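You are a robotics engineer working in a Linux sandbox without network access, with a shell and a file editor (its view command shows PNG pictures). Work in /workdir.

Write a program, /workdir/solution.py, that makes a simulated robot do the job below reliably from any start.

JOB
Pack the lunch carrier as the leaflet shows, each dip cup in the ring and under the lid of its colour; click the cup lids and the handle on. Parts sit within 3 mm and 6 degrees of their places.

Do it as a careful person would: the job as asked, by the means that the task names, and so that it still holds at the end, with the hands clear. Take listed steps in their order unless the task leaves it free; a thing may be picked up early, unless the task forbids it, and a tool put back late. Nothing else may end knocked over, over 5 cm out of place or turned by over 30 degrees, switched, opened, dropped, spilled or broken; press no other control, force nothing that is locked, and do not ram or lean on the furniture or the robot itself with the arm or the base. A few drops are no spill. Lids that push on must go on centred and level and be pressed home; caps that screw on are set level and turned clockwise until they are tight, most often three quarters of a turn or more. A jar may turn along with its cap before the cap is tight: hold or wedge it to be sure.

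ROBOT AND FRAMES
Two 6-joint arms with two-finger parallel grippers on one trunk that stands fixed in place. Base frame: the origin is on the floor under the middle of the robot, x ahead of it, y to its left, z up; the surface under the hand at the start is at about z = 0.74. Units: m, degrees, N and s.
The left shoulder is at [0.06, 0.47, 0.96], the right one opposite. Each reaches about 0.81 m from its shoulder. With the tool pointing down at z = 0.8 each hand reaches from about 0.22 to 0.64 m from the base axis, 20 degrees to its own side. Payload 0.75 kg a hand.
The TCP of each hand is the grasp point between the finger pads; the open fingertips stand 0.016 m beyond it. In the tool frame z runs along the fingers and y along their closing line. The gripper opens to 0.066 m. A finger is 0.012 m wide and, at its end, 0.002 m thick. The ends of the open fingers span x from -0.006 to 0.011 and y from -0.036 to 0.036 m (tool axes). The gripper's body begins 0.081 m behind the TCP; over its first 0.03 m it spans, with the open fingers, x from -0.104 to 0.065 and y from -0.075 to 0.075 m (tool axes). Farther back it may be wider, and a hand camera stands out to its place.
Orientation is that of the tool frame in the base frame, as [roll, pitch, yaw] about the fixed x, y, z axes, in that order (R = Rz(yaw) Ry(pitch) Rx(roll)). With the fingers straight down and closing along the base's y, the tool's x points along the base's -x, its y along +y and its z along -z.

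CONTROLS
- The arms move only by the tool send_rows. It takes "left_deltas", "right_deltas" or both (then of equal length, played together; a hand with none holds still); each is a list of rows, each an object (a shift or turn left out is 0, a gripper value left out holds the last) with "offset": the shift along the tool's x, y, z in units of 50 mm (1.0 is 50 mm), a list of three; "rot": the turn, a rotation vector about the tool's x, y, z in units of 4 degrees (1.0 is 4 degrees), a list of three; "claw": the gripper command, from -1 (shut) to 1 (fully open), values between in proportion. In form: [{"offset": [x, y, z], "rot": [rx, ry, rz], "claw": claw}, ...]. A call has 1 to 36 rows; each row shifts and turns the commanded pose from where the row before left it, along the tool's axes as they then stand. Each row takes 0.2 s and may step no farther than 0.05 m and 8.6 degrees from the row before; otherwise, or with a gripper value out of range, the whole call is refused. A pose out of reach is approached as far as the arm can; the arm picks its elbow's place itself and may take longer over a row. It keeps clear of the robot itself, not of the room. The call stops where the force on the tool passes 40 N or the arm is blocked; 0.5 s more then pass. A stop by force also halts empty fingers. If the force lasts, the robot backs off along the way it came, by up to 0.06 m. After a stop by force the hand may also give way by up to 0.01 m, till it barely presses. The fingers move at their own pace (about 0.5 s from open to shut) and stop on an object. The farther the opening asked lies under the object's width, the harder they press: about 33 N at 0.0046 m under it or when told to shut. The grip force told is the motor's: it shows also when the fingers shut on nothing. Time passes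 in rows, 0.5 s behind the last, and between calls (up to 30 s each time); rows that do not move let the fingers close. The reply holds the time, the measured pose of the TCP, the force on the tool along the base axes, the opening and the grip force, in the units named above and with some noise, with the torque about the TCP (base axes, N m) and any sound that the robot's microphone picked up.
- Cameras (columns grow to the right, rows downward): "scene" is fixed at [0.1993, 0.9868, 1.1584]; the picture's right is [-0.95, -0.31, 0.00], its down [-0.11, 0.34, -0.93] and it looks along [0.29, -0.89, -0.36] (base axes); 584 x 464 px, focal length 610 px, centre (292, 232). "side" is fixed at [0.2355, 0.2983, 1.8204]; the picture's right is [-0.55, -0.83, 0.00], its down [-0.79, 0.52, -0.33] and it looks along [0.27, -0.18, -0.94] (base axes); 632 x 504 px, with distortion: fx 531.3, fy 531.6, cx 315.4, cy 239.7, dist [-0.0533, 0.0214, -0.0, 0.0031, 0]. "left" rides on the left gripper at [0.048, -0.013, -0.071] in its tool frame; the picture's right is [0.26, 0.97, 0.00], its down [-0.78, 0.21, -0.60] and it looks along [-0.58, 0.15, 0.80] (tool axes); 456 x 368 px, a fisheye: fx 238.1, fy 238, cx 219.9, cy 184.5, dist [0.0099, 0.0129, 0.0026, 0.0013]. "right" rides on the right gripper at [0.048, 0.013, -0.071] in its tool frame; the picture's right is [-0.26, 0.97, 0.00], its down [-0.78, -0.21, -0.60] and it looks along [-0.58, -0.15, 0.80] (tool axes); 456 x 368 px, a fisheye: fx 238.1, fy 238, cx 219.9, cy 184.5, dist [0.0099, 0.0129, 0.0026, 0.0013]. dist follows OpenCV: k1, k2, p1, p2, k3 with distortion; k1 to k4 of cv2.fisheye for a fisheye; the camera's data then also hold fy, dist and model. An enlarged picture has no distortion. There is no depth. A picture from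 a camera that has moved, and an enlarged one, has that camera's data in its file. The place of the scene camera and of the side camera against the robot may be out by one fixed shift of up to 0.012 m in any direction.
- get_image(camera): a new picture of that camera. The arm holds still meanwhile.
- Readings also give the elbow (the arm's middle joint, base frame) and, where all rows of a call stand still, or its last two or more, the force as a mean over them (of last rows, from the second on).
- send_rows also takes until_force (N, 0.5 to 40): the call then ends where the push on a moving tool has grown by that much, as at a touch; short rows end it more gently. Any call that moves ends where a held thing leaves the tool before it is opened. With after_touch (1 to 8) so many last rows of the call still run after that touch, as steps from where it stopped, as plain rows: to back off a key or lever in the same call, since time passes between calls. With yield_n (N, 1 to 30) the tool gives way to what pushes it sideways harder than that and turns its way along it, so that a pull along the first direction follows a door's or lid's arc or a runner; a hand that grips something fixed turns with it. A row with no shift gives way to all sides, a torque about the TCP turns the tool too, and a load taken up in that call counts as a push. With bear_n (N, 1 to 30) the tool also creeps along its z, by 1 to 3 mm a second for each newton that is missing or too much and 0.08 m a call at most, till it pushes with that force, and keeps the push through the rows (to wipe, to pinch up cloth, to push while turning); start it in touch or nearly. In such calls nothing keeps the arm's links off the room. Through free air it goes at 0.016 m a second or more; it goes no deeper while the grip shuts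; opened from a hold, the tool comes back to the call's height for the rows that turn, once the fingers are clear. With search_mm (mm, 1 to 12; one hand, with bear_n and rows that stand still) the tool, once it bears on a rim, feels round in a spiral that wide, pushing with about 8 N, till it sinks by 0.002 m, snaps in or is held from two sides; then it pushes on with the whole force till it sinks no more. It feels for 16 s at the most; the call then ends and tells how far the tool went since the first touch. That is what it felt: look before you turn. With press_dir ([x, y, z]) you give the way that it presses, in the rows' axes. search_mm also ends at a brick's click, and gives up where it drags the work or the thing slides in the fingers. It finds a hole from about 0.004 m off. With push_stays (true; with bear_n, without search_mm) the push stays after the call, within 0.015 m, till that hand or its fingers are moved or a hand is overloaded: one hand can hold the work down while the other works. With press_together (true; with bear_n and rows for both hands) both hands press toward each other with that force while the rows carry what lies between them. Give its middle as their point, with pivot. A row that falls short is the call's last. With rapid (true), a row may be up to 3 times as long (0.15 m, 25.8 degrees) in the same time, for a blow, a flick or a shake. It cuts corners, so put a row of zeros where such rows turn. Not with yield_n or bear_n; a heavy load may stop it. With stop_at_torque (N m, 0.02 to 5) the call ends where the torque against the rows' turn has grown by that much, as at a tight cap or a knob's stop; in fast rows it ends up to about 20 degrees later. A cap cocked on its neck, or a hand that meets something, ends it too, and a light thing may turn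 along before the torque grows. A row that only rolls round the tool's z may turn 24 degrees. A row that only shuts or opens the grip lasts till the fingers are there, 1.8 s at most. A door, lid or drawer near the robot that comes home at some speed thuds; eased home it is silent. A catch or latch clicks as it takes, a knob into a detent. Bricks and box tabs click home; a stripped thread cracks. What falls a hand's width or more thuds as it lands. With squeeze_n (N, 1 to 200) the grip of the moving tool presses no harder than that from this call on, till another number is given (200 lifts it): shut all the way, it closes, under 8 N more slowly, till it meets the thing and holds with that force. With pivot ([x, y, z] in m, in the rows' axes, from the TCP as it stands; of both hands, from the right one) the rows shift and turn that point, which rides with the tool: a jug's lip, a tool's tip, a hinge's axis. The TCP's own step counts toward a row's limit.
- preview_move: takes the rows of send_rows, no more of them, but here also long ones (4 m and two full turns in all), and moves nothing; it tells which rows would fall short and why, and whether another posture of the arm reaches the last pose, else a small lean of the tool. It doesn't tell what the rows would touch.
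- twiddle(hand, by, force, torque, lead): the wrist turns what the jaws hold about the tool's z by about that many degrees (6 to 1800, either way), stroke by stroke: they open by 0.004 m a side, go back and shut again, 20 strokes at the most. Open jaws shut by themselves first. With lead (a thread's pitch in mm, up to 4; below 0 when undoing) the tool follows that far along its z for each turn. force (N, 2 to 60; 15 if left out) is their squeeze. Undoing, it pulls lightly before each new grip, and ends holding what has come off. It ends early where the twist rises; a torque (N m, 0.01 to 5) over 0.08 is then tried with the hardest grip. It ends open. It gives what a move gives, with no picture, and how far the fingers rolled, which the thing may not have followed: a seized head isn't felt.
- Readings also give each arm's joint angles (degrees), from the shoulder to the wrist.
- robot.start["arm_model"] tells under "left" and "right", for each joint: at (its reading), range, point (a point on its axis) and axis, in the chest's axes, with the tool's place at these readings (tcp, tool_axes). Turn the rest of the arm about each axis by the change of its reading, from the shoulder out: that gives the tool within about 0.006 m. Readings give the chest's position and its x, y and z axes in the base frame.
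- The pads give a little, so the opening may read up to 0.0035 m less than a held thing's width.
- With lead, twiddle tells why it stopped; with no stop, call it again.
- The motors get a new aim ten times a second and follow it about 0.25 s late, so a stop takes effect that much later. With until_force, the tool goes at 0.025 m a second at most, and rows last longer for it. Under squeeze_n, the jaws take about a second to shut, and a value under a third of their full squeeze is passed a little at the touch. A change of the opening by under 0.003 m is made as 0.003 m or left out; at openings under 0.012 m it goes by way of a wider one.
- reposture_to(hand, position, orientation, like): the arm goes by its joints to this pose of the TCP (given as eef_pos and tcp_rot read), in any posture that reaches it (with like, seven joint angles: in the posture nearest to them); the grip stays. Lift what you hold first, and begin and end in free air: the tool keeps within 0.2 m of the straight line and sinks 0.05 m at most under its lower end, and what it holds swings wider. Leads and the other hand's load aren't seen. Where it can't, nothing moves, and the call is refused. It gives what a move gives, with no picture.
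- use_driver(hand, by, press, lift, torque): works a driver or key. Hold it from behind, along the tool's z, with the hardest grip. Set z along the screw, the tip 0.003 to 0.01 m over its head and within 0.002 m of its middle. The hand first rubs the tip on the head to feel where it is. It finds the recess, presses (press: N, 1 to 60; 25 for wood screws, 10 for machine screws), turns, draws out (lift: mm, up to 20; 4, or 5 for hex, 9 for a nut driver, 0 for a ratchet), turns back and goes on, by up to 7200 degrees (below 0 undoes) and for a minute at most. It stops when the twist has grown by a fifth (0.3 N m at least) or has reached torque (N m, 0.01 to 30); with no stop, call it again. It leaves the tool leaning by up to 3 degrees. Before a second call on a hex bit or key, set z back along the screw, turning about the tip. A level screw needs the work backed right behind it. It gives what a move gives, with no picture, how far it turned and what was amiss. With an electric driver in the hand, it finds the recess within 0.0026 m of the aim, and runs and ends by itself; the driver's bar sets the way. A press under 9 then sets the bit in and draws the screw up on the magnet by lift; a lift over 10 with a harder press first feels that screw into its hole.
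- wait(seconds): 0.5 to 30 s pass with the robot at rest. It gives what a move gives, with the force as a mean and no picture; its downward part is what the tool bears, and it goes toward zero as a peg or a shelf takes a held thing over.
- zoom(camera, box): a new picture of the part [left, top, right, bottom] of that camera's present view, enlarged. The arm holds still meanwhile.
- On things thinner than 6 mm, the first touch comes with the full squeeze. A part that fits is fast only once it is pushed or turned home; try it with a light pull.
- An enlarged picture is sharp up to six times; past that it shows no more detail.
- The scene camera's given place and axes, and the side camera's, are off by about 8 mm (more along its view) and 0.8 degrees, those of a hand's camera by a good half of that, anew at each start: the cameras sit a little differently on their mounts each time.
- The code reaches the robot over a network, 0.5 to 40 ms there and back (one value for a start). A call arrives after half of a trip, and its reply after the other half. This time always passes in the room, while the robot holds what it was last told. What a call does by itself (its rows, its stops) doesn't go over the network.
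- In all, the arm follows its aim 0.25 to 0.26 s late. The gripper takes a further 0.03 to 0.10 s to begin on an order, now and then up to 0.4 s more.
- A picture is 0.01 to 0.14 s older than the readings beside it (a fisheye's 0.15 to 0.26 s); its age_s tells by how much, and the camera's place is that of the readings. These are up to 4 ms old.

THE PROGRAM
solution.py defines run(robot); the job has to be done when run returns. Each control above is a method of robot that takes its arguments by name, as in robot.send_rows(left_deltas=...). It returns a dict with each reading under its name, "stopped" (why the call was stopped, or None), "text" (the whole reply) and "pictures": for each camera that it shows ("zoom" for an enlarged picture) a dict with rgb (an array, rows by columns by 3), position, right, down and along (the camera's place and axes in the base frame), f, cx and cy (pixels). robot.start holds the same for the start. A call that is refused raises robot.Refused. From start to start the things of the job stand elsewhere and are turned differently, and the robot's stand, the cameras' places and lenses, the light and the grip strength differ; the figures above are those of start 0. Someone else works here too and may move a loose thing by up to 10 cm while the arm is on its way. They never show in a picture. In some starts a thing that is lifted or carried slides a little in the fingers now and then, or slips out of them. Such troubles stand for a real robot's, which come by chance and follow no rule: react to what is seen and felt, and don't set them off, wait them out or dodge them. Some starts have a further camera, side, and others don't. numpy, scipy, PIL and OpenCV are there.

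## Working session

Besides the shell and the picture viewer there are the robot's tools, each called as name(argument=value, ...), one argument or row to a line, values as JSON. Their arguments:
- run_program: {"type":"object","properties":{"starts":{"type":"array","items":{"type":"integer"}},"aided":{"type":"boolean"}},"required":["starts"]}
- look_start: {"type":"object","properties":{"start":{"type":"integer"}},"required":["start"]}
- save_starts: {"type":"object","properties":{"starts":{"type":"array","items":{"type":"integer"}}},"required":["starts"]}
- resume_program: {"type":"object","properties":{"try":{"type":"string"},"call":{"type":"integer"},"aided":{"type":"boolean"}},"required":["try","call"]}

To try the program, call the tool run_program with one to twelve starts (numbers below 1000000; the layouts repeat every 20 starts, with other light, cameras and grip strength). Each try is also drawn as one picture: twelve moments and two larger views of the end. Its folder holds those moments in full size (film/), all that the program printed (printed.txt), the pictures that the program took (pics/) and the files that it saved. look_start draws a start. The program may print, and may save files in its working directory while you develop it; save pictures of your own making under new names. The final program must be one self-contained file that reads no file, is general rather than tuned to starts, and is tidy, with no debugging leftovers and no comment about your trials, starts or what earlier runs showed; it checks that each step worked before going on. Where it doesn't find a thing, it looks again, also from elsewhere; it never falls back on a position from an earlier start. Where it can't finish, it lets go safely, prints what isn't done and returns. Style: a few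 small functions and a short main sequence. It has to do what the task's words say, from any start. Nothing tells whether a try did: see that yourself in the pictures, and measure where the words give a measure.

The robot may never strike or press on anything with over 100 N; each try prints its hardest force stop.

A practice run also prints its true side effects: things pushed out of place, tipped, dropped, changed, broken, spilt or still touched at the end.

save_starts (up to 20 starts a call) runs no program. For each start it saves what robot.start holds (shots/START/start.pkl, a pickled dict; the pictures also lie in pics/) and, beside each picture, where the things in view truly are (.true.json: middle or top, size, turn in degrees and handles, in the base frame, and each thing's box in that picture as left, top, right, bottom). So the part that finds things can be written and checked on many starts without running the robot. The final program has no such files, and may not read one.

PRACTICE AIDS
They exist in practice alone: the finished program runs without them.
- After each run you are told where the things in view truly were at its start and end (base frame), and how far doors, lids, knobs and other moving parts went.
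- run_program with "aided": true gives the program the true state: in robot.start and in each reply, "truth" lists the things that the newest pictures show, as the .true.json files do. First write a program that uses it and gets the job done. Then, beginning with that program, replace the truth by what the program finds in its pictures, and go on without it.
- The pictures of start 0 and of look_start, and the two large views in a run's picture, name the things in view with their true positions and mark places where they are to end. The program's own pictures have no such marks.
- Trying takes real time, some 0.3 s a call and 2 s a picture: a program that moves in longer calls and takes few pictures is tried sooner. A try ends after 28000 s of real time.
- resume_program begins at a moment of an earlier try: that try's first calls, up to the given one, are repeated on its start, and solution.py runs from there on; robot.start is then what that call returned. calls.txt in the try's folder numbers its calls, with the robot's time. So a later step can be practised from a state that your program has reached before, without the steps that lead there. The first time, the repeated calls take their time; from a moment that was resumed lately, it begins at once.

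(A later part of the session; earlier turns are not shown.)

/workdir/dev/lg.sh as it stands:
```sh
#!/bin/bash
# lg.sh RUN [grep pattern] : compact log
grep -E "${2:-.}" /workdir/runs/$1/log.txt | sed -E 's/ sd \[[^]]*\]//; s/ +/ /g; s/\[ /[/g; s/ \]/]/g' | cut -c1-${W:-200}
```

```bash
cd /workdir/dev; ./lg.sh 024_start1 'STEP|MISS.* (cup|cap)|ERROR|SOUND|STOP|SHORT|confirm|PRESS|plan' | cut -c1-170 | tail -62;  ./lg.sh 024_start1 | sed -n '/track<centre_on green cap/,/ERROR/p' | cut -c1-190
```

```text
[0 0s] STEP 0 survey [] cpu 1
[36 33s] STEP 1 place_frame ('frame',) cpu 17
[36 33s] plan yellow cap 0.1s None
[36 33s] plan yellow cap 0.2s right start [425. -375.8 738.1] yaw 105.0 lean [-0. -0.] axis [0.21, 0.0, -0.98] goal [270. 26.6 740.] yaw 45.0 lean [0. 0.] clear 15 21
[55 79s] plan yellow cap 0.3s left start [270. 26.6 740.] yaw -45.0 lean [0. 0.] axis [0.21, 0.0, -0.98] goal [430. 346.6 744.] yaw -15.0 lean [0. 0.] clear 21 9
[76 113s] plan green cap 0.1s None
[76 113s] plan green cap 0.2s right start [545.1 -251.5 738.6] yaw 30.0 lean [-0. -0.] axis [0.21, 0.0, -0.98] goal [270. 26.6 740.] yaw 45.0 lean [0. 0.] clear 24 21
[97 160s] plan green cap 0.3s left start [270. 26.6 740.] yaw -90.0 lean [0. 0.] axis [0.41, 0.0, -0.91] goal [430. 496.6 744.] yaw -90.0 lean [0. 0.] clear 15 8
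[118 197s] plan frame 0.1s left start [485.3 115.7 741.1] yaw 173.9 lean [0. -0.] axis [0.0, 0.0, -1.0] goal [300. 66.6 740.] yaw 180.0 lean [0. 0.] clear 119 45
[138 225s] STEP 2 lower_on ('blue tin',) cpu 49
[138 225s] plan blue tin 0.2s left start [349.5 432.9 743.] yaw 90.0 lean [0. -0.] axis [0.0, 0.0, -1.0] goal [300. 66.6 747.] yaw -0.0 lean [0. 0.] clear 27 17
[181 280s] fit#51 confirm<lower_on blue tin q 0.69 [278.8 40.5 747.2] yaw 6.5 lean [0.3 0.1] moved [0.4 0.1 -1.1] | true [281. 42. 772.] yaw -173.0 tilt 0 foot [0.747, 0.
[182 284s] STEP 3 lower_on ('red tin',) cpu 52
[182 284s] plan red tin 0.3s left start [509.4 432.1 742.7] yaw 90.0 lean [0. -0.] axis [0.0, 0.0, -1.0] goal [278.4 40.3 793.4] yaw 6.8 lean [-0. -0.] clear 48 17
[217 327s] fit#63 confirm<lower_on red tin q 0.67 [279.9 40.1 792.3] yaw 6.4 lean [0.2 0.4] moved [0.2 -0.4 0.7] | true [282. 41. 817.] yaw -174.0 tilt 0 foot [0.792, 0.8
[218 332s] STEP 4 lower_on ('yellow tin',) cpu 55
[218 332s] plan yellow tin 0.2s right start [330.7 -106.8 745.9] yaw 96.0 lean [0. -0.] axis [0.0, 0.0, -1.0] goal [279. 41.4 837.2] yaw -173.4 lean [-0. -0.] clear 24 29
[258 380s] fit#76 confirm<lower_on yellow tin q 0.71 [284.2 46.3 835.9] yaw -173.2 lean [0.3 -0.1] moved [0.1 -0.4 -0.2] | true [282. 42. 862.] yaw 7.0 tilt 0 foot [0.837
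[259 384s] STEP 5 seat_cup ('red cup',) cpu 58
[264 392s] plan red cup 0.1s left start [574. 313.3 739.2] yaw -15.0 lean [0. -0.] axis [0.41, 0.0, -0.91] goal [256.8 26. 842.1] yaw -131.5 lean [0. 0.] clear 13 6
[282 419s] MISS red cup h 30 [-2.2 1.4 2.1] [0.4 0.2 0.]
[285 420s] MISS red cup h 10 [-1. 0.1 1.1] [0.2 -0.1 0.1]
[290 432s] fit#88 confirm<seat_cup red cup q 0.77 [253.5 22.3 840.6] yaw -131.5 lean [-0.3 -0.5] moved [-0.7 -1.5 -1.5] | true [255. 20. 858.] yaw -1.0 tilt 0 foot [0.845
[290 432s] STEP 6 seat_cup ('yellow cup',) cpu 60
[290 432s] plan yellow cup 0.2s left start [321.6 309.6 744.1] yaw -30.0 lean [-0. 0.] axis [0.21, 0.0, -0.98] goal [278.9 79.4 842.1] yaw 98.5 lean [0. 0.] clear 34 6
[309 462s] MISS yellow cup h 30 [-0.8 -1.4 0.7] [-0.2 -0.2 0.1]
[312 464s] MISS yellow cup h 10 [-0.9 -1.3 -0.2] [-0.5 0. 0.1]
[317 475s] fit#96 confirm<seat_cup yellow cup q 0.85 [280.9 81. 843.6] yaw 98.5 lean [-0.9 -0.5] moved [-0.4 0.8 -0.4] | true [279. 76. 858.] yaw 21.0 tilt 0 foot [0.845,
[317 475s] STEP 7 seat_cup ('green cup',) cpu 61
[317 475s] plan green cup 0.2s left start [464.8 288.8 741.4] yaw -30.0 lean [-0. 0.] axis [0.21, 0.0, -0.98] goal [314.3 31.5 842.1] yaw -25.5 lean [0. 0.] clear 31 6
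[336 503s] MISS green cup h 30 [1.8 0.6 1.4] [0. -0.3 -0.]
[339 505s] MISS green cup h 10 [1.4 0.8 1.] [-0.2 -0.4 -0.]
[344 516s] fit#104 confirm<seat_cup green cup q 0.80 [315. 32. 842.3] yaw -25.5 lean [0.7 -1.5] moved [-1.2 0. 0.6] | true [312. 28. 858.] yaw -85.0 tilt 0 foot [0.845, 0
[344 516s] STEP 8 cap_cup ('red cap',) cpu 62
[344 516s] plan red cap 0.2s left start [397.1 288.8 739.5] yaw -30.0 lean [-0. 0.] axis [0.21, 0.0, -0.98] goal [256.8 26. 863.1] yaw -143.5 lean [0. 0.] clear 12 7
[363 543s] MISS red cap h 30 [-1.7 0.9 -1.3] [-0.1 0.2 0.2]
[366 544s] MISS red cap h 10 [-2.1 -0.3 0.4] [-0.1 0.1 0.1]
[369 547s] MISS red cap h 10 [-2.5 -1.5 -0.2] [0.1 0.1 -0.1]
[372 549s] MISS red cap h 10 [-0.8 1.2 1.1] [0.2 0.1 0.2]
[377 560s] fit#114 confirm<cap_cup red cap q 0.63 [255.8 25.6 864.3] yaw -143.5 lean [-0.8 0.1] moved [0.4 0.4 1.] | true [254. 21. 872.] yaw 156.0 tilt 0 foot [0.866, 0.
[382 565s] PRESS [0.6 -0.8 -0.5] [-0.4 -0.3 -0.2] F [3.3 -5.8 16.3] | true [255. 20. 871.] yaw 156.0 tilt 3 foot [0.864, 0.878]
[383 566s] SOUND heard 'snap'
[383 566s] PRESS [0.6 -1. -1.] [-0.7 -0.4 -0.2] F [1.2 -3.5 21.] | true [256. 19. 870.] yaw 156.0 tilt 1 foot [0.864, 0.876]
[384 567s] STEP 9 cap_cup ('yellow cap',) cpu 64
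[384 567s] plan yellow cap 0.2s left start [430. 346.6 744.] yaw -15.0 lean [0. 0.] axis [0.21, 0.0, -0.98] goal [278.9 79.4 863.1] yaw 98.5 lean [0. 0.] clear 65 7
[403 598s] MISS yellow cap h 30 [0.4 -1.4 -0.] [-0.4 0.1 0.3]
[406 599s] MISS yellow cap h 10 [-1.4 0.2 0.7] [-0.1 -0.3 -0.1]
[411 610s] fit#122 confirm<cap_cup yellow cap q 0.64 [281.1 79.4 866.3] yaw 98.5 lean [0.2 0.1] moved [0. -0.8 1.3] | true [279. 76. 872.] yaw 16.0 tilt 0 foot [0.866, 0.
[416 615s] PRESS [0.9 -1.4 -1.3] [-0.5 -0.2 0.] F [3.7 -6.6 16.6] | true [279. 75. 871.] yaw 16.0 tilt 5 foot [0.864, 0.878]
[417 616s] PRESS [1.9 -3.1 -1.] [-1.1 -0.6 -0.] F [3.8 -7.2 21.7] | true [280. 73. 872.] yaw 16.0 tilt 8 foot [0.864, 0.88]
[418 616s] PRESS [2.1 -3.7 -1.] [-1.4 -0.7 0.1] F [3.8 -6.2 28.] | true [280. 72. 872.] yaw 16.0 tilt 8 foot [0.864, 0.88]
[419 617s] SOUND heard 'snap'
[419 617s] PRESS [2.2 -3.8 -2.2] [-1.7 -1. 0.] F [1.3 -3.2 35.4] | true [280. 72. 871.] yaw 16.0 tilt 7 foot [0.863, 0.879]
[420 619s] STEP 10 cap_cup ('green cap',) cpu 66
[420 619s] plan green cap 0.2s left start [430. 496.6 744.] yaw 45.0 lean [0. 0.] axis [0.21, 0.0, -0.98] goal [314.3 31.5 863.1] yaw -25.5 lean [0. 0.] clear 14 8
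[439 646s] MISS green cap h 30 [1.8 1.7 0.4] [0.5 0.2 0.3]
[442 647s] MISS green cap h 10 [2.9 1.6 2.2] [0.3 -0.4 0.4]
[445 650s] MISS green cap h 10 [-1.2 -1.1 0.] [-0.5 0.4 0.]
[450 661s] fit#131 confirm<cap_cup green cap q 0.52 [318.7 31.2 865.1] yaw -25.5 lean [-0.1 -2.2] moved [0. 0.4 1.5] | true [318. 27. 874.] yaw 137.0 tilt 14 foot [0.862,
[450 661s] ERROR Traceback (most recent call last):
 confirm(bench, arm, name, goal, PARTS[name].outline)
 File "solution.py", line 965, in confirm
[436 643s] fit#125 track<centre_on green cap q 0.74 [317.8 32.2 932.1] yaw -24.1 lean [-0.7 1.] moved [0.1 -0.5 -0.8] | true [315. 28. 941.] yaw 138.0 tilt 1 foot [0.935, 0.946]
[437 643s] fit#126 see_past<centre_on green cup q 0.72 [315.8 31.6 860.9] yaw -25.5 lean [-0.2 -0.4] moved [0.5 0.1 -2.6] | true [313. 27. 858.] yaw -84.0 tilt 0 foot [0.845, 0.872]
[438 646s] move l descend to [314.8 32. 909.8] miss [2.7 0.3 0.1] 0.6deg q [9. 64. -40.] F [1.6 -2.8 5.] gap 38.1
[439 646s] fit#127 track<descend green cap q 0.73 [318.2 32.4 891.2] yaw -25.2 lean [-0.5 0.] moved [-0.4 0.3 0.2] | true [316. 28. 900.] yaw 137.0 tilt 0 foot [0.894, 0.905]
[439 646s] MISS green cap h 30 [1.8 1.7 0.4] [0.5 0.2 0.3]
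[440 646s] fit#128 see_past<centre_on green cup q 0.80 [315.3 32.2 861.7] yaw -25.5 lean [-0.1 -0.] moved [-0.5 0.6 0.8] | true [313. 27. 858.] yaw -84.0 tilt 0 foot [0.845, 0.872]
[441 647s] move l descend to [314.5 32.6 890.3] miss [3.5 -0. 1.9] 0.8deg q [9. 60. -41.] F [1.7 -2.5 4.9] gap 38.1
[442 647s] fit#129 track<descend green cap q 0.71 [318.6 32.5 873.9] yaw -25.1 lean [-0.1 0.5] moved [-0.4 0.2 0.3] | true [317. 28. 882.] yaw 137.0 tilt 1 foot [0.876, 0.887]
[442 647s] MISS green cap h 10 [2.9 1.6 2.2] [0.3 -0.4 0.4]
[443 648s] move l steer to [318. 32.7 905.8] miss [0.7 -1.7 -0.1] 0.2deg q [9. 63. -41.] F [-1.6 1.1 -7.3] gap 38.1
[444 650s] move l descend to [314.9 32.5 889.7] miss [-1.4 -0.4 0.2] 0.5deg q [8. 60. -40.] F [1. -3.5 4.5] gap 38.1
[445 650s] fit#130 track<descend green cap q 0.65 [313.7 31.8 871.7] yaw -25.5 lean [0.3 -0.6] moved [-0.1 0.1 -0.2] | true [312. 27. 879.] yaw 136.0 tilt 1 foot [0.874, 0.885]
[445 650s] MISS green cap h 10 [-1.2 -1.1 0.] [-0.5 0.4 0.]
[446 651s] move l centre_on to [314.8 32.5 878.7] miss [4.4 -0.7 8.2] 1.5deg q [10. 58. -41.] F [2.4 -7.2 14.6] gap 38.1
[448 659s] grip l (0.0471,) gap 47.0 force 0.1
[449 661s] move l let_go to [308.2 37.7 935.3] miss [0.4 -1.5 0.6] 0.2deg q [10. 64. -41.] F [0.9 1.1 -6.9] gap 47.0
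[450 661s] fit#131 confirm<cap_cup green cap q 0.52 [318.7 31.2 865.1] yaw -25.5 lean [-0.1 -2.2] moved [0. 0.4 1.5] | true [318. 27. 874.] yaw 137.0 tilt 14 foot [0.862, 0.886]
[450 661s] ERROR Traceback (most recent call last):
```

```bash
cd /workdir/dev; ./lg.sh 024_start2 'STEP|ERROR|STOP|SHORT|plan|examine' | cut -c1-190; ./lg.sh 024_start0 | tail -22 | head -10| cut -c1-190;  ./lg.sh 024_start3 | tail -24 | head -10 | cut -c1-190
```

```text
[0 0s] STEP 0 survey [] cpu 0
[5 4s] fit#2 examine<scan left tray q 0.68 [530.5 427.8 742.2] yaw 4.6 lean [0.9 3.8] moved [2.9 0.6 4.5] | true [530. 430. 746.] yaw -90.0 tilt 0 foot [0.74, 0.753]
[6 4s] fit#3 examine<scan frame q 0.80 [448.7 130. 738.2] yaw 64.4 lean [0.5 -0.6] moved [2.5 -0.9 -3.3] | true [455. 142. 824.] yaw -116.0 tilt 0 foot [0.74, 0.908]
[7 4s] fit#4 examine<scan blue tin q 0.58 [422.4 507.1 742.] yaw 38.6 lean [-0. -0.4] moved [0.6 2.5 -3.5] | true [427. 517. 769.] yaw 166.0 tilt 0 foot [0.744, 0.794]
[8 4s] fit#5 examine<scan blue tin q 0.61 [446.8 -102.1 743.7] yaw 90.5 lean [-0.4 0.2] moved [0.5 0.7 0.1] | true [427. 517. 769.] yaw 166.0 tilt 0 foot [0.744, 0.794]
[9 4s] fit#6 examine<scan red tin q 0.50 [422.1 506.6 742.3] yaw 35.6 lean [0.2 -0.3] moved [0.7 2. -2.8] | true [610. 480. 769.] yaw -90.0 tilt 0 foot [0.744, 0.794]
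[10 4s] fit#7 examine<scan red tin q 0.74 [446. -103.2 743.2] yaw 89.9 lean [0.2 -0.4] moved [0. -1.8 -1.8] | true [610. 480. 769.] yaw -90.0 tilt 0 foot [0.744, 0.794]
[11 4s] fit#8 examine<scan red cap q 0.75 [494.9 310.7 737.1] yaw -0.0 lean [-0.4 0.7] moved [3.3 0.6 -7.4] | true [496. 319. 749.] yaw -111.0 tilt 0 foot [0.744, 0.755]
[12 4s] fit#9 examine<scan red cup q 0.75 [726.5 441.8 731.8] yaw -0.0 lean [-0.4 1.4] moved [12.3 5.5 -11.6] | true [725. 448. 754.] yaw 37.0 tilt 0 foot [0.74, 0.767]
[13 4s] fit#10 examine<scan yellow cup q 0.86 [391.8 331.6 743.5] yaw -0.0 lean [-0.2 0.3] moved [0.3 0.2 -0.5] | true [396. 341. 757.] yaw -180.0 tilt 0 foot [0.744, 0.771]
[14 4s] fit#11 examine<scan green cup q 0.86 [562.7 326.4 739.5] yaw -0.0 lean [-0.1 0.6] moved [3.6 0.8 -5.] | true [565. 335. 757.] yaw -90.0 tilt 0 foot [0.744, 0.771]
[17 12s] fit#12 examine<scan blue tin q 0.74 [424.7 508.6 742.1] yaw 165.6 lean [0.1 -0.2] moved [-0.4 1.5 -2.3] | true [427. 517. 769.] yaw 166.0 tilt 0 foot [0.744, 0.794]
[18 12s] fit#13 examine<scan red tin q 0.67 [608.7 472.2 741.6] yaw 90.2 lean [0.2 0.3] moved [1.5 1.1 -1.7] | true [610. 480. 769.] yaw -90.0 tilt 0 foot [0.744, 0.794]
[23 20s] fit#15 examine<scan right tray q 0.76 [530.7 -135.8 741.3] yaw 2.8 lean [0.6 0.2] moved [0.5 0.4 -0.3] | true [530. -140. 748.] yaw -90.0 tilt 0 foot [0.74, 0.756]
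[24 20s] fit#16 examine<scan lid q 0.70 [609.2 -92.1 743.3] yaw -0.0 lean [0.1 0.1] moved [1.9 -0.3 -1.7] | true [610. -90. 759.] yaw -90.0 tilt 0 foot [0.744, 0.775]
[25 20s] fit#17 examine<scan handle q 0.60 [472.6 -240.6 746.8] yaw -0.5 lean [0.4 -1.6] moved [-1.3 0.4 1.5] | true [475. -240. 775.] yaw 0.0 tilt 0 foot [0.744, 0.805]
[26 20s] fit#18 examine<scan yellow tin q 0.73 [448.9 -97.1 744.2] yaw 90.1 lean [-0.1 -0.7] moved [-0.2 0.5 -0.1] | true [450. -95. 769.] yaw -90.0 tilt 0 foot [0.744, 0.794]
[27 20s] fit#19 examine<scan yellow cap q 0.76 [601.8 -243.4 739.5] yaw 0.0 lean [-0.4 -0.3] moved [4.5 -2.1 -6.1] | true [595. -238. 749.] yaw -90.0 tilt 0 foot [0.744, 0.755]
[28 20s] fit#20 examine<scan green cap q 0.72 [659.4 -266.6 737.8] yaw 0.0 lean [-0.4 -0.1] moved [5.8 -2.7 -5.8] | true [650. -260. 749.] yaw 97.0 tilt 0 foot [0.744, 0.755]
[28 20s] STEP 1 place_frame ('frame',) cpu 13
[28 20s] plan yellow cap 0.1s None
[28 20s] plan yellow cap 0.2s right start [601.9 -243.6 739.5] yaw -45.0 lean [-0. -0.] axis [0.21, 0.0, -0.98] goal [350. 68.4 740.] yaw 45.0 lean [0. 0.] clear 11 6
[32 42s] fit#21 examine<pick_up yellow cap q 0.70 [596.4 -240.3 742.2] yaw -45.0 lean [0.8 0.1] moved [-0.7 1.8 4.9] | true [595. -238. 749.] yaw -90.0 tilt 0 foot [0.744, 0.755]
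[47 65s] plan yellow cap 0.2s left start [350. 68.4 740.] yaw -60.0 lean [0. 0.] axis [0.21, 0.0, -0.98] goal [470. 388.4 744.] yaw -30.0 lean [0. 0.] clear 9 14
[53 77s] fit#24 examine<pick_up yellow cap q 0.74 [346. 58.8 738.2] yaw -60.0 lean [0.4 -0.1] moved [0.9 -1.9 -3.4] | true [351. 70. 745.] yaw 1.0 tilt 0 foot [0.74, 0.751]
[68 99s] plan green cap 0.1s None
[68 99s] plan green cap 0.2s None
[68 99s] plan green cap 0.2s None
[68 99s] plan green cap 0.1s None
[68 99s] plan green cap 0.1s None
[68 99s] plan green cap 0.2s None
[68 99s] plan green cap 0.2s None
[68 99s] plan green cap 0.2s None
[68 99s] plan green cap 0.2s None
[68 99s] ERROR Traceback (most recent call last):
[114 194s] move l hover_over to [473.7 171.9 1020.] miss [1.7 3.4 10.7] 1.3deg q [0. 102. 19.] F [-18.3 13.7 -9.6] gap 65.7
[115 195s] move l hover_over to [473.7 171.9 991.] miss [0.7 -0.7 2.6] 0.7deg q [-1. 95. 19.] F [20.2 -13.2 6.] gap 65.7
[116 195s] fit#32 examine<pick_up frame q 0.80 [492.2 148.1 740.] yaw 66.5 lean [0. 0.4] moved [-0.2 -0.7 1.1] | true [491. 145. 824.] yaw -113.0 tilt 0 foot [0.74, 0.908]
[117 196s] move l pick_up to [523.2 215.2 933.9] miss [2. -0.2 4.5] 0.5deg q [-1. 88. 26.] F [-13.2 6.1 -1.4] gap 65.7
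[118 199s] grip l (0.022,) gap 21.1 force 0.1
[119 199s] fit#33 pick_up<fetch frame q 0.13 [492.5 150.9 738.5] yaw 66.7 lean [-0.1 0.9] moved [1.5 2.7 -1.4] | true [556. 179. 824.] yaw -114.0 tilt 0 foot [0.74, 0.908]
[119 199s] ERROR Traceback (most recent call last):
 File "solution.py", line 1202, in run
 step()
 ~~~~^^
[29 23s] plan yellow cap 0.2s right start [437.5 -375.8 735.4] yaw 60.0 lean [0. 0.] axis [0.21, 0.0, -0.98] goal [270. 66.9 740.] yaw 90.0 lean [0. 0.] clear 13 15
[30 39s] grip r (0.066,) gap 66.0 force 0.0
[31 43s] move r hover_over to [433.2 -383.2 1020.] miss [-0. 1.7 -0.5] 0.6deg q [9. 72. -56.] F [12.6 3.3 3.3] gap 66.0
[32 45s] move r hover_over to [433.2 -383.2 813.5] miss [0.7 2.6 -1.5] 0.2deg q [16. 34. -67.] F [3. -1. 5.3] gap 66.0
[33 45s] fit#19 examine<pick_up yellow cap q 0.72 [426.2 -377.8 738.6] yaw 60.0 lean [-0.6 0.4] moved [-0.9 -1.2 6.9] | true [383. -389. 745.] yaw -76.0 tilt 0 foot [0.74, 0.751]
[34 46s] move r pick_up to [420.8 -387.1 805.9] miss [-0.2 2.3 -1.2] 0.5deg q [17. 32. -69.] F [11.2 2.5 -3.9] gap 66.0
[35 47s] grip r (0.055,) gap 55.1 force 0.1
[36 47s] fit#20 pick_up<fetch yellow cap q 0.25 [425.7 -377.5 739.9] yaw 60.0 lean [-0. 0.] moved [-0.3 0.6 1.3] | true [383. -389. 745.] yaw -76.0 tilt 0 foot [0.74, 0.751]
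[36 47s] ERROR Traceback (most recent call last):
 File "solution.py", line 1202, in run
```

```bash
cd /workdir/dev; ls -la; cat mk.sh; cat a_geom.py b_shapes.py
```

```text
total 228
drwxr-xr-x 2 agent agent  4096 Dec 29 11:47 .
drwxr-xr-x 7 agent agent  4096 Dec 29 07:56 ..
-rw-r--r-- 1 agent agent  2150 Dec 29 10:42 a_geom.py
-rw-r--r-- 1 agent agent  6574 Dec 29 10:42 b_shapes.py
-rw-r--r-- 1 agent agent  2877 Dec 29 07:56 base0.py
-rwxr-xr-x 1 agent agent    55 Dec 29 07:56 build.sh
-rw-r--r-- 1 agent agent  8944 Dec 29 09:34 c_view.py
-rw-r--r-- 1 agent agent 10490 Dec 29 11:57 d_arm.py
-rw-r--r-- 1 agent agent  1219 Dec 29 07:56 e1.py
-rw-r--r-- 1 agent agent  2071 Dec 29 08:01 e2.py
-rw-r--r-- 1 agent agent  1355 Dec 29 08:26 e3.py
-rw-r--r-- 1 agent agent  3248 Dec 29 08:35 e4.py
-rw-r--r-- 1 agent agent   559 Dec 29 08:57 e5.py
-rw-r--r-- 1 agent agent  8041 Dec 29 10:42 e_world.py
-rw-r--r-- 1 agent agent   271 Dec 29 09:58 ed.py
-rw-r--r-- 1 agent agent  5344 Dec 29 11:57 f_plan.py
-rw-r--r-- 1 agent agent  4716 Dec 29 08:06 fit0.py
-rw-r--r-- 1 agent agent 11614 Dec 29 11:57 g_steps.py
-rw-r--r-- 1 agent agent  1514 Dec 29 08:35 lay.py
-rwxr-xr-x 1 agent agent   177 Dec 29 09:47 lg.sh
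-rw-r--r-- 1 agent agent   392 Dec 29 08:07 load.py
-rwxr-xr-x 1 agent agent   523 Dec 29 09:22 mk.sh
-rw-r--r-- 1 agent agent 11954 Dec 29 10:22 old_g1.txt
-rw-r--r-- 1 agent agent 23474 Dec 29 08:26 p1_core.py
-rw-r--r-- 1 agent agent  4989 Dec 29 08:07 shapes0.py
-rw-r--r-- 1 agent agent  1595 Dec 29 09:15 t_cal.py
-rw-r--r-- 1 agent agent  1662 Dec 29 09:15 t_log.py
-rw-r--r-- 1 agent agent  3126 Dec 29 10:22 t_plan.py
-rw-r--r-- 1 agent agent   563 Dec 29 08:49 t_res.py
-rw-r--r-- 1 agent agent  1645 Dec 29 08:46 t_survey.py
-rw-r--r-- 1 agent agent  1314 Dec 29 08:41 tl.py
-rw-r--r-- 1 agent agent  1068 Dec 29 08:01 view0.py
-rw-r--r-- 1 agent agent  1623 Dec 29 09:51 x_bench.py
-rw-r--r-- 1 agent agent  1479 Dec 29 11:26 x_cap.py
-rw-r--r-- 1 agent agent  1534 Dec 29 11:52 x_prev.py
-rw-r--r-- 1 agent agent   685 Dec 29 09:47 x_stair.py
-rw-r--r-- 1 agent agent  6237 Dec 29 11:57 z_dbg.py
#!/bin/bash
# mk.sh [state file|None] [last step]
cd /workdir/dev; cat a_geom.py b_shapes.py c_view.py d_arm.py e_world.py f_plan.py g_steps.py z_dbg.py $3 > ../solution.py
if [ -n "$1" ] && [ "$1" != None ]; then echo "RESUME='/workdir/runs/$1'" >> ../solution.py; python -c "import pickle;print('call',pickle.load(open('/workdir/runs/$1','rb'))['calls'])"; else echo "RESUME=None" >> ../solution.py; fi
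echo "LAST=${2:-99}" >> ../solution.py; cd /tmp; python -c "import sys;sys.path.insert(0,'/workdir');import solution"
"""Pack the lunch carrier.

Every part is found by fitting its outline to the edges in the hand cameras' pictures. It is then
picked up, brought into line over its place while a camera watches both, lowered, and checked.
"""
from contextlib import suppress
from dataclasses import dataclass
from functools import partial
from itertools import product

import cv2
import numpy as np
from numpy.linalg import inv, norm
from scipy.spatial import cKDTree
from scipy.spatial.transform import Rotation

TABLE, TRAY = 0.74, 0.744                   # heights of the table top and of a tray's floor
POST, POST_TOP = 0.076, 0.168               # a post's distance from the frame's middle; its height
BASE, TIN_HEIGHT, RIM = 0.006, 0.05, 0.0626
TIN_FLOOR, RING, RING_CIRCLE = 0.007, 0.0074, 0.0337
TIP = np.array([0.0034, 0, 0.016])          # between the fingertips, in the tool frame
OPEN = 0.066
UP = np.array([0, 0, 1.0])
DOWN = np.diag([-1.0, 1, -1, 1])            # tool pointing down, closing along y


class Failed(Exception):
    """A step did not work."""


class Lost(Failed):
    """The carrier is not seen where it stood."""


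# ---------------------------------------------------------------- geometry

def shift(x=0.0, y=0.0, z=0.0):
    T = np.eye(4)
    T[:3, 3] = x, y, z
    return T


def turn(x=0.0, y=0.0, z=0.0):
    """The pose turned by a rotation vector in degrees."""
    T = np.eye(4)
    T[:3, :3] = cv2.Rodrigues(np.radians([x, y, z]))[0]
    return T


def angles(T):
    """The rotation vector of a pose, in degrees."""
    return Rotation.from_matrix(T[:3, :3]).as_rotvec(degrees=True)


def turn_about(point, vector):
    return shift(*point) @ turn(*vector) @ shift(*-np.asarray(point))


def apply(T, points):
    return np.asarray(points) @ T[:3, :3].T + T[:3, 3]


def unit(v):
    return v / (norm(v, axis=-1, keepdims=True) + 1e-12)


def heading(v):
    return np.degrees(np.arctan2(v[1], v[0]))


def wrap(angle, period=360):
    return (angle + period / 2) % period - period / 2


def lean(T):
    """The rotation vector, in degrees, that would stand a pose upright."""
    return np.degrees(np.cross(T[:3, 2], UP))


# ---------------------------------------------------------------- outlines
# An outline takes the eye's place in the part's frame and gives the edges seen from there, as
# pieces (points, directions along the edge, directions out of the part, kind of contrast).

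def circle(radius, z, count, x=0.0):
    a = (np.arange(count) + 0.5) * 2 * np.pi / count
    out = np.c_[np.cos(a), np.sin(a), 0 * a]
    return out * radius + [x, 0, z], np.cross(UP, out), out


def segment(a, b, count, out):
    a, b = np.array(a, float), np.array(b, float)
    points = a + np.outer((np.arange(count) + 1) / (count + 1), b - a)
    return points, np.tile(unit(b - a), (count, 1)), np.tile(out, (count, 1))


def tube(points, along, radius, eye, kind):
    out = unit(np.cross(along, points - eye))
    return [(points + s * radius * out, along, s * out, kind) for s in (-1, 1)]


def cylinder(a, b, radius, eye, kind, count, ends=(0, 1), inner=False):
    """A cylinder's silhouette; with inner, also the edge between its side and its visible end."""
    a, b = np.array(a, float), np.array(b, float)
    axis = unit(b - a)
    side = eye - a - (eye - a) @ axis * axis
    front, across, limb = unit(side), np.cross(axis, unit(side)), radius / max(radius, norm(side))
    pieces = []
    for s in (-1, 1) if limb < 0.8 else ():
        out = front * limb + s * across * np.sqrt(1 - limb ** 2)
        steps = max(2, int(count * norm(b - a) / (2 * np.pi * max(radius, 0.008))))
        pieces.append((*segment(a + radius * out, b + radius * out, steps, out), kind))
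    ring = circle(1, 0, count)[0]
    out, facing = ring[:, :2] @ [front, across], ring[:, 0] > limb
    for middle, up in [((a, -axis), (b, axis))[i] for i in ends]:
        capped = (eye - middle) @ up > 0
        for seen, contrast in (facing != capped, kind), (facing & capped & inner, 'any'):
            pieces.append((middle + radius * out[seen], np.cross(axis, out[seen]), out[seen] + up, contrast))
    return pieces


def only(pieces, test):
    masks = [test(piece[0]) for piece in pieces]
    return [(p[m], along[m], out[m], kind) for (p, along, out, kind), m in zip(pieces, masks)]


def clear_of(eye, radius, low, high, solid=True):
    """A test for points not hidden from the eye by an upright cylinder, or by its wall alone."""
    def test(points):
        ray = points[:, None] + unit(eye - points)[:, None] * np.linspace(0.001, 0.16, 80)[:, None]
        r = np.hypot(ray[..., 0], ray[..., 1])
        return ~((r < radius) & (solid | (r > radius - 0.005)) & (ray[..., 2] > low) & (ray[..., 2] < high)).any(1)
    return test


def placed(outline, T, eye):
    """An outline as seen in another frame, in which its part has the pose T."""
    R = T[:3, :3].T
    return [(apply(T, p), along @ R, out @ R, kind) for p, along, out, kind in outline(apply(inv(T), eye))]


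def finger_edges(gap, side, back=0.03):
    """A finger's outer and inner edge, each from its tip to so far back."""
    tips = np.array([[0.0083, 0.0019, 0.016], [-0.0015, 0, 0.016]])
    slopes = np.array([[0.204, 0.436, -1], [-0.347, 0.097, -1]])
    return (np.stack([tips, tips + back * slopes], 1) + [0, gap / 2, 0]) * [1, side, 1]


def fingers_outline(eye):
    pieces = []
    for s in -1, 1:
        outer, inner = finger_edges(OPEN, s)
        pieces += [(*segment(*outer, 20, (1, 0.3 * s, 0)), 'dark'), (*segment(*inner, 20, (-1, -s, 0)), 'dark'),
                   (*segment(outer[0] - [0, 0.0019 * s, 0], inner[0], 8, (0, -s, 1)), 'dark')]
    return pieces


def tray_outline(eye):
    corners = [(-0.17, -0.155), (0.17, -0.155), (0.17, 0.155), (-0.17, 0.155)]
    return [(*segment((*a, 0.013), (*b, 0.013), 24, (*np.add(a, b), 0)), 'pale')
            for a, b in zip(corners, corners[1:] + corners[:1])]


def posts_outline(eye):
    pieces = []
    for x in -POST, POST:
        pieces += cylinder((x, 0, BASE), (x, 0, POST_TOP - 0.002), 0.003, eye, 'any', 14, ends=())
        pieces.append((*circle(0.0015, POST_TOP, 8, x), 'any'))
    return pieces


def disc_outline(eye):
    return [(*circle(0.0655, BASE, 90), 'pale')]


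def frame_outline(eye):
    pieces = only(disc_outline(eye), lambda p: abs(p[:, 1]) > 0.012)
    for s in -1, 1:
        corners = np.array([(0.066, -0.01, BASE), (0.085, -0.01, BASE), (0.085, 0.01, BASE), (0.066, 0.01, BASE)])
        corners[:, 0] *= s
        pieces += [(*segment(a, b, 6, np.cross(b - a, UP)), 'any') for a, b in zip(corners, corners[1:])]
    return pieces + posts_outline(eye)


def rim_outline(eye):
    return tube(*circle(RIM, 0.0486, 100)[:2], 0.0015, eye, 'dark')


def tin_outline(colour, eye):
    ears = []
    for x in -POST, POST:
        ears += cylinder((x, 0, 0.0334), (x, 0, 0.0424), 0.00925, eye, 'any', 24, inner=True)
        ears.append((*circle(0.006, 0.0424, 16, x), 'any'))
    wall = cylinder((0, 0, 0.0045), (0, 0, 0.046), 0.0636, eye, colour, 60, ends=(0,))
    return rim_outline(eye) + only(ears, clear_of(eye, 0.064, 0, TIN_HEIGHT)) + wall


def ring_outline(colour, eye):
    points, along, out = circle(0.01796, 0.0064, 48)
    foot = only([(*circle(0.0206, 0, 48), colour)], lambda p: p @ eye > 0.0103 * norm(eye[:2]) + 0.0004)
    return [(*circle(0.0206, RING, 48), colour), (points, along, -out, colour)] + foot


def cup_outline(colour, eye):
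    return cylinder((0, 0, 0.0008), (0, 0, 0.026), 0.01685, eye, colour, 60)


def cup_top_outline(colour, eye):
    return only(cup_outline(colour, eye), lambda p: p[:, 2] > 0.012) + only([(*circle(0.0165, 0.027, 60), 'any')], lambda p: p @ (eye * [1, 1, 0]) > 0)


def cap_outline(colour, eye):
    top = cylinder((0, 0, 0), (0, 0, 0.0105), 0.0188, eye, colour, 60, ends=(1,), inner=True)[-2:]
    return top + cylinder((0, 0, 0.0003), (0, 0, 0.009), 0.0197, eye, colour, 60, ends=(0,))


def lid_outline(eye):
    return [(*circle(0.0635, 0.0065, 100), 'blue')] + cylinder((0, 0, 0.0215), (0, 0, 0.0298), 0.012, eye, 'dark', 30)


def handle_outline(eye):
    pieces = cylinder((-0.034, 0, 0.053), (0.034, 0, 0.053), 0.0089, eye, 'wood', 36)
    bend = np.linspace(0, np.pi / 2, 7)
    wire = np.r_[np.linspace((0.038, 0, 0.053), (0.057, 0, 0.053), 6),
                 np.c_[0.0605 + 0.0155 * np.sin(bend), 0 * bend, 0.0375 + 0.0155 * np.cos(bend)],
                 np.linspace((POST, 0, 0.034), (POST, 0, 0.026), 3)]
    for s in -1, 1:
        points = wire * [s, 1, 1]
        pieces += tube(points, unit(np.gradient(points, axis=0)), 0.0025, eye, 'any')
        pieces += cylinder((s * POST, 0, 0), (s * POST, 0, 0.0213), 0.0088, eye, 'any', 24, inner=True)
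    return pieces
```

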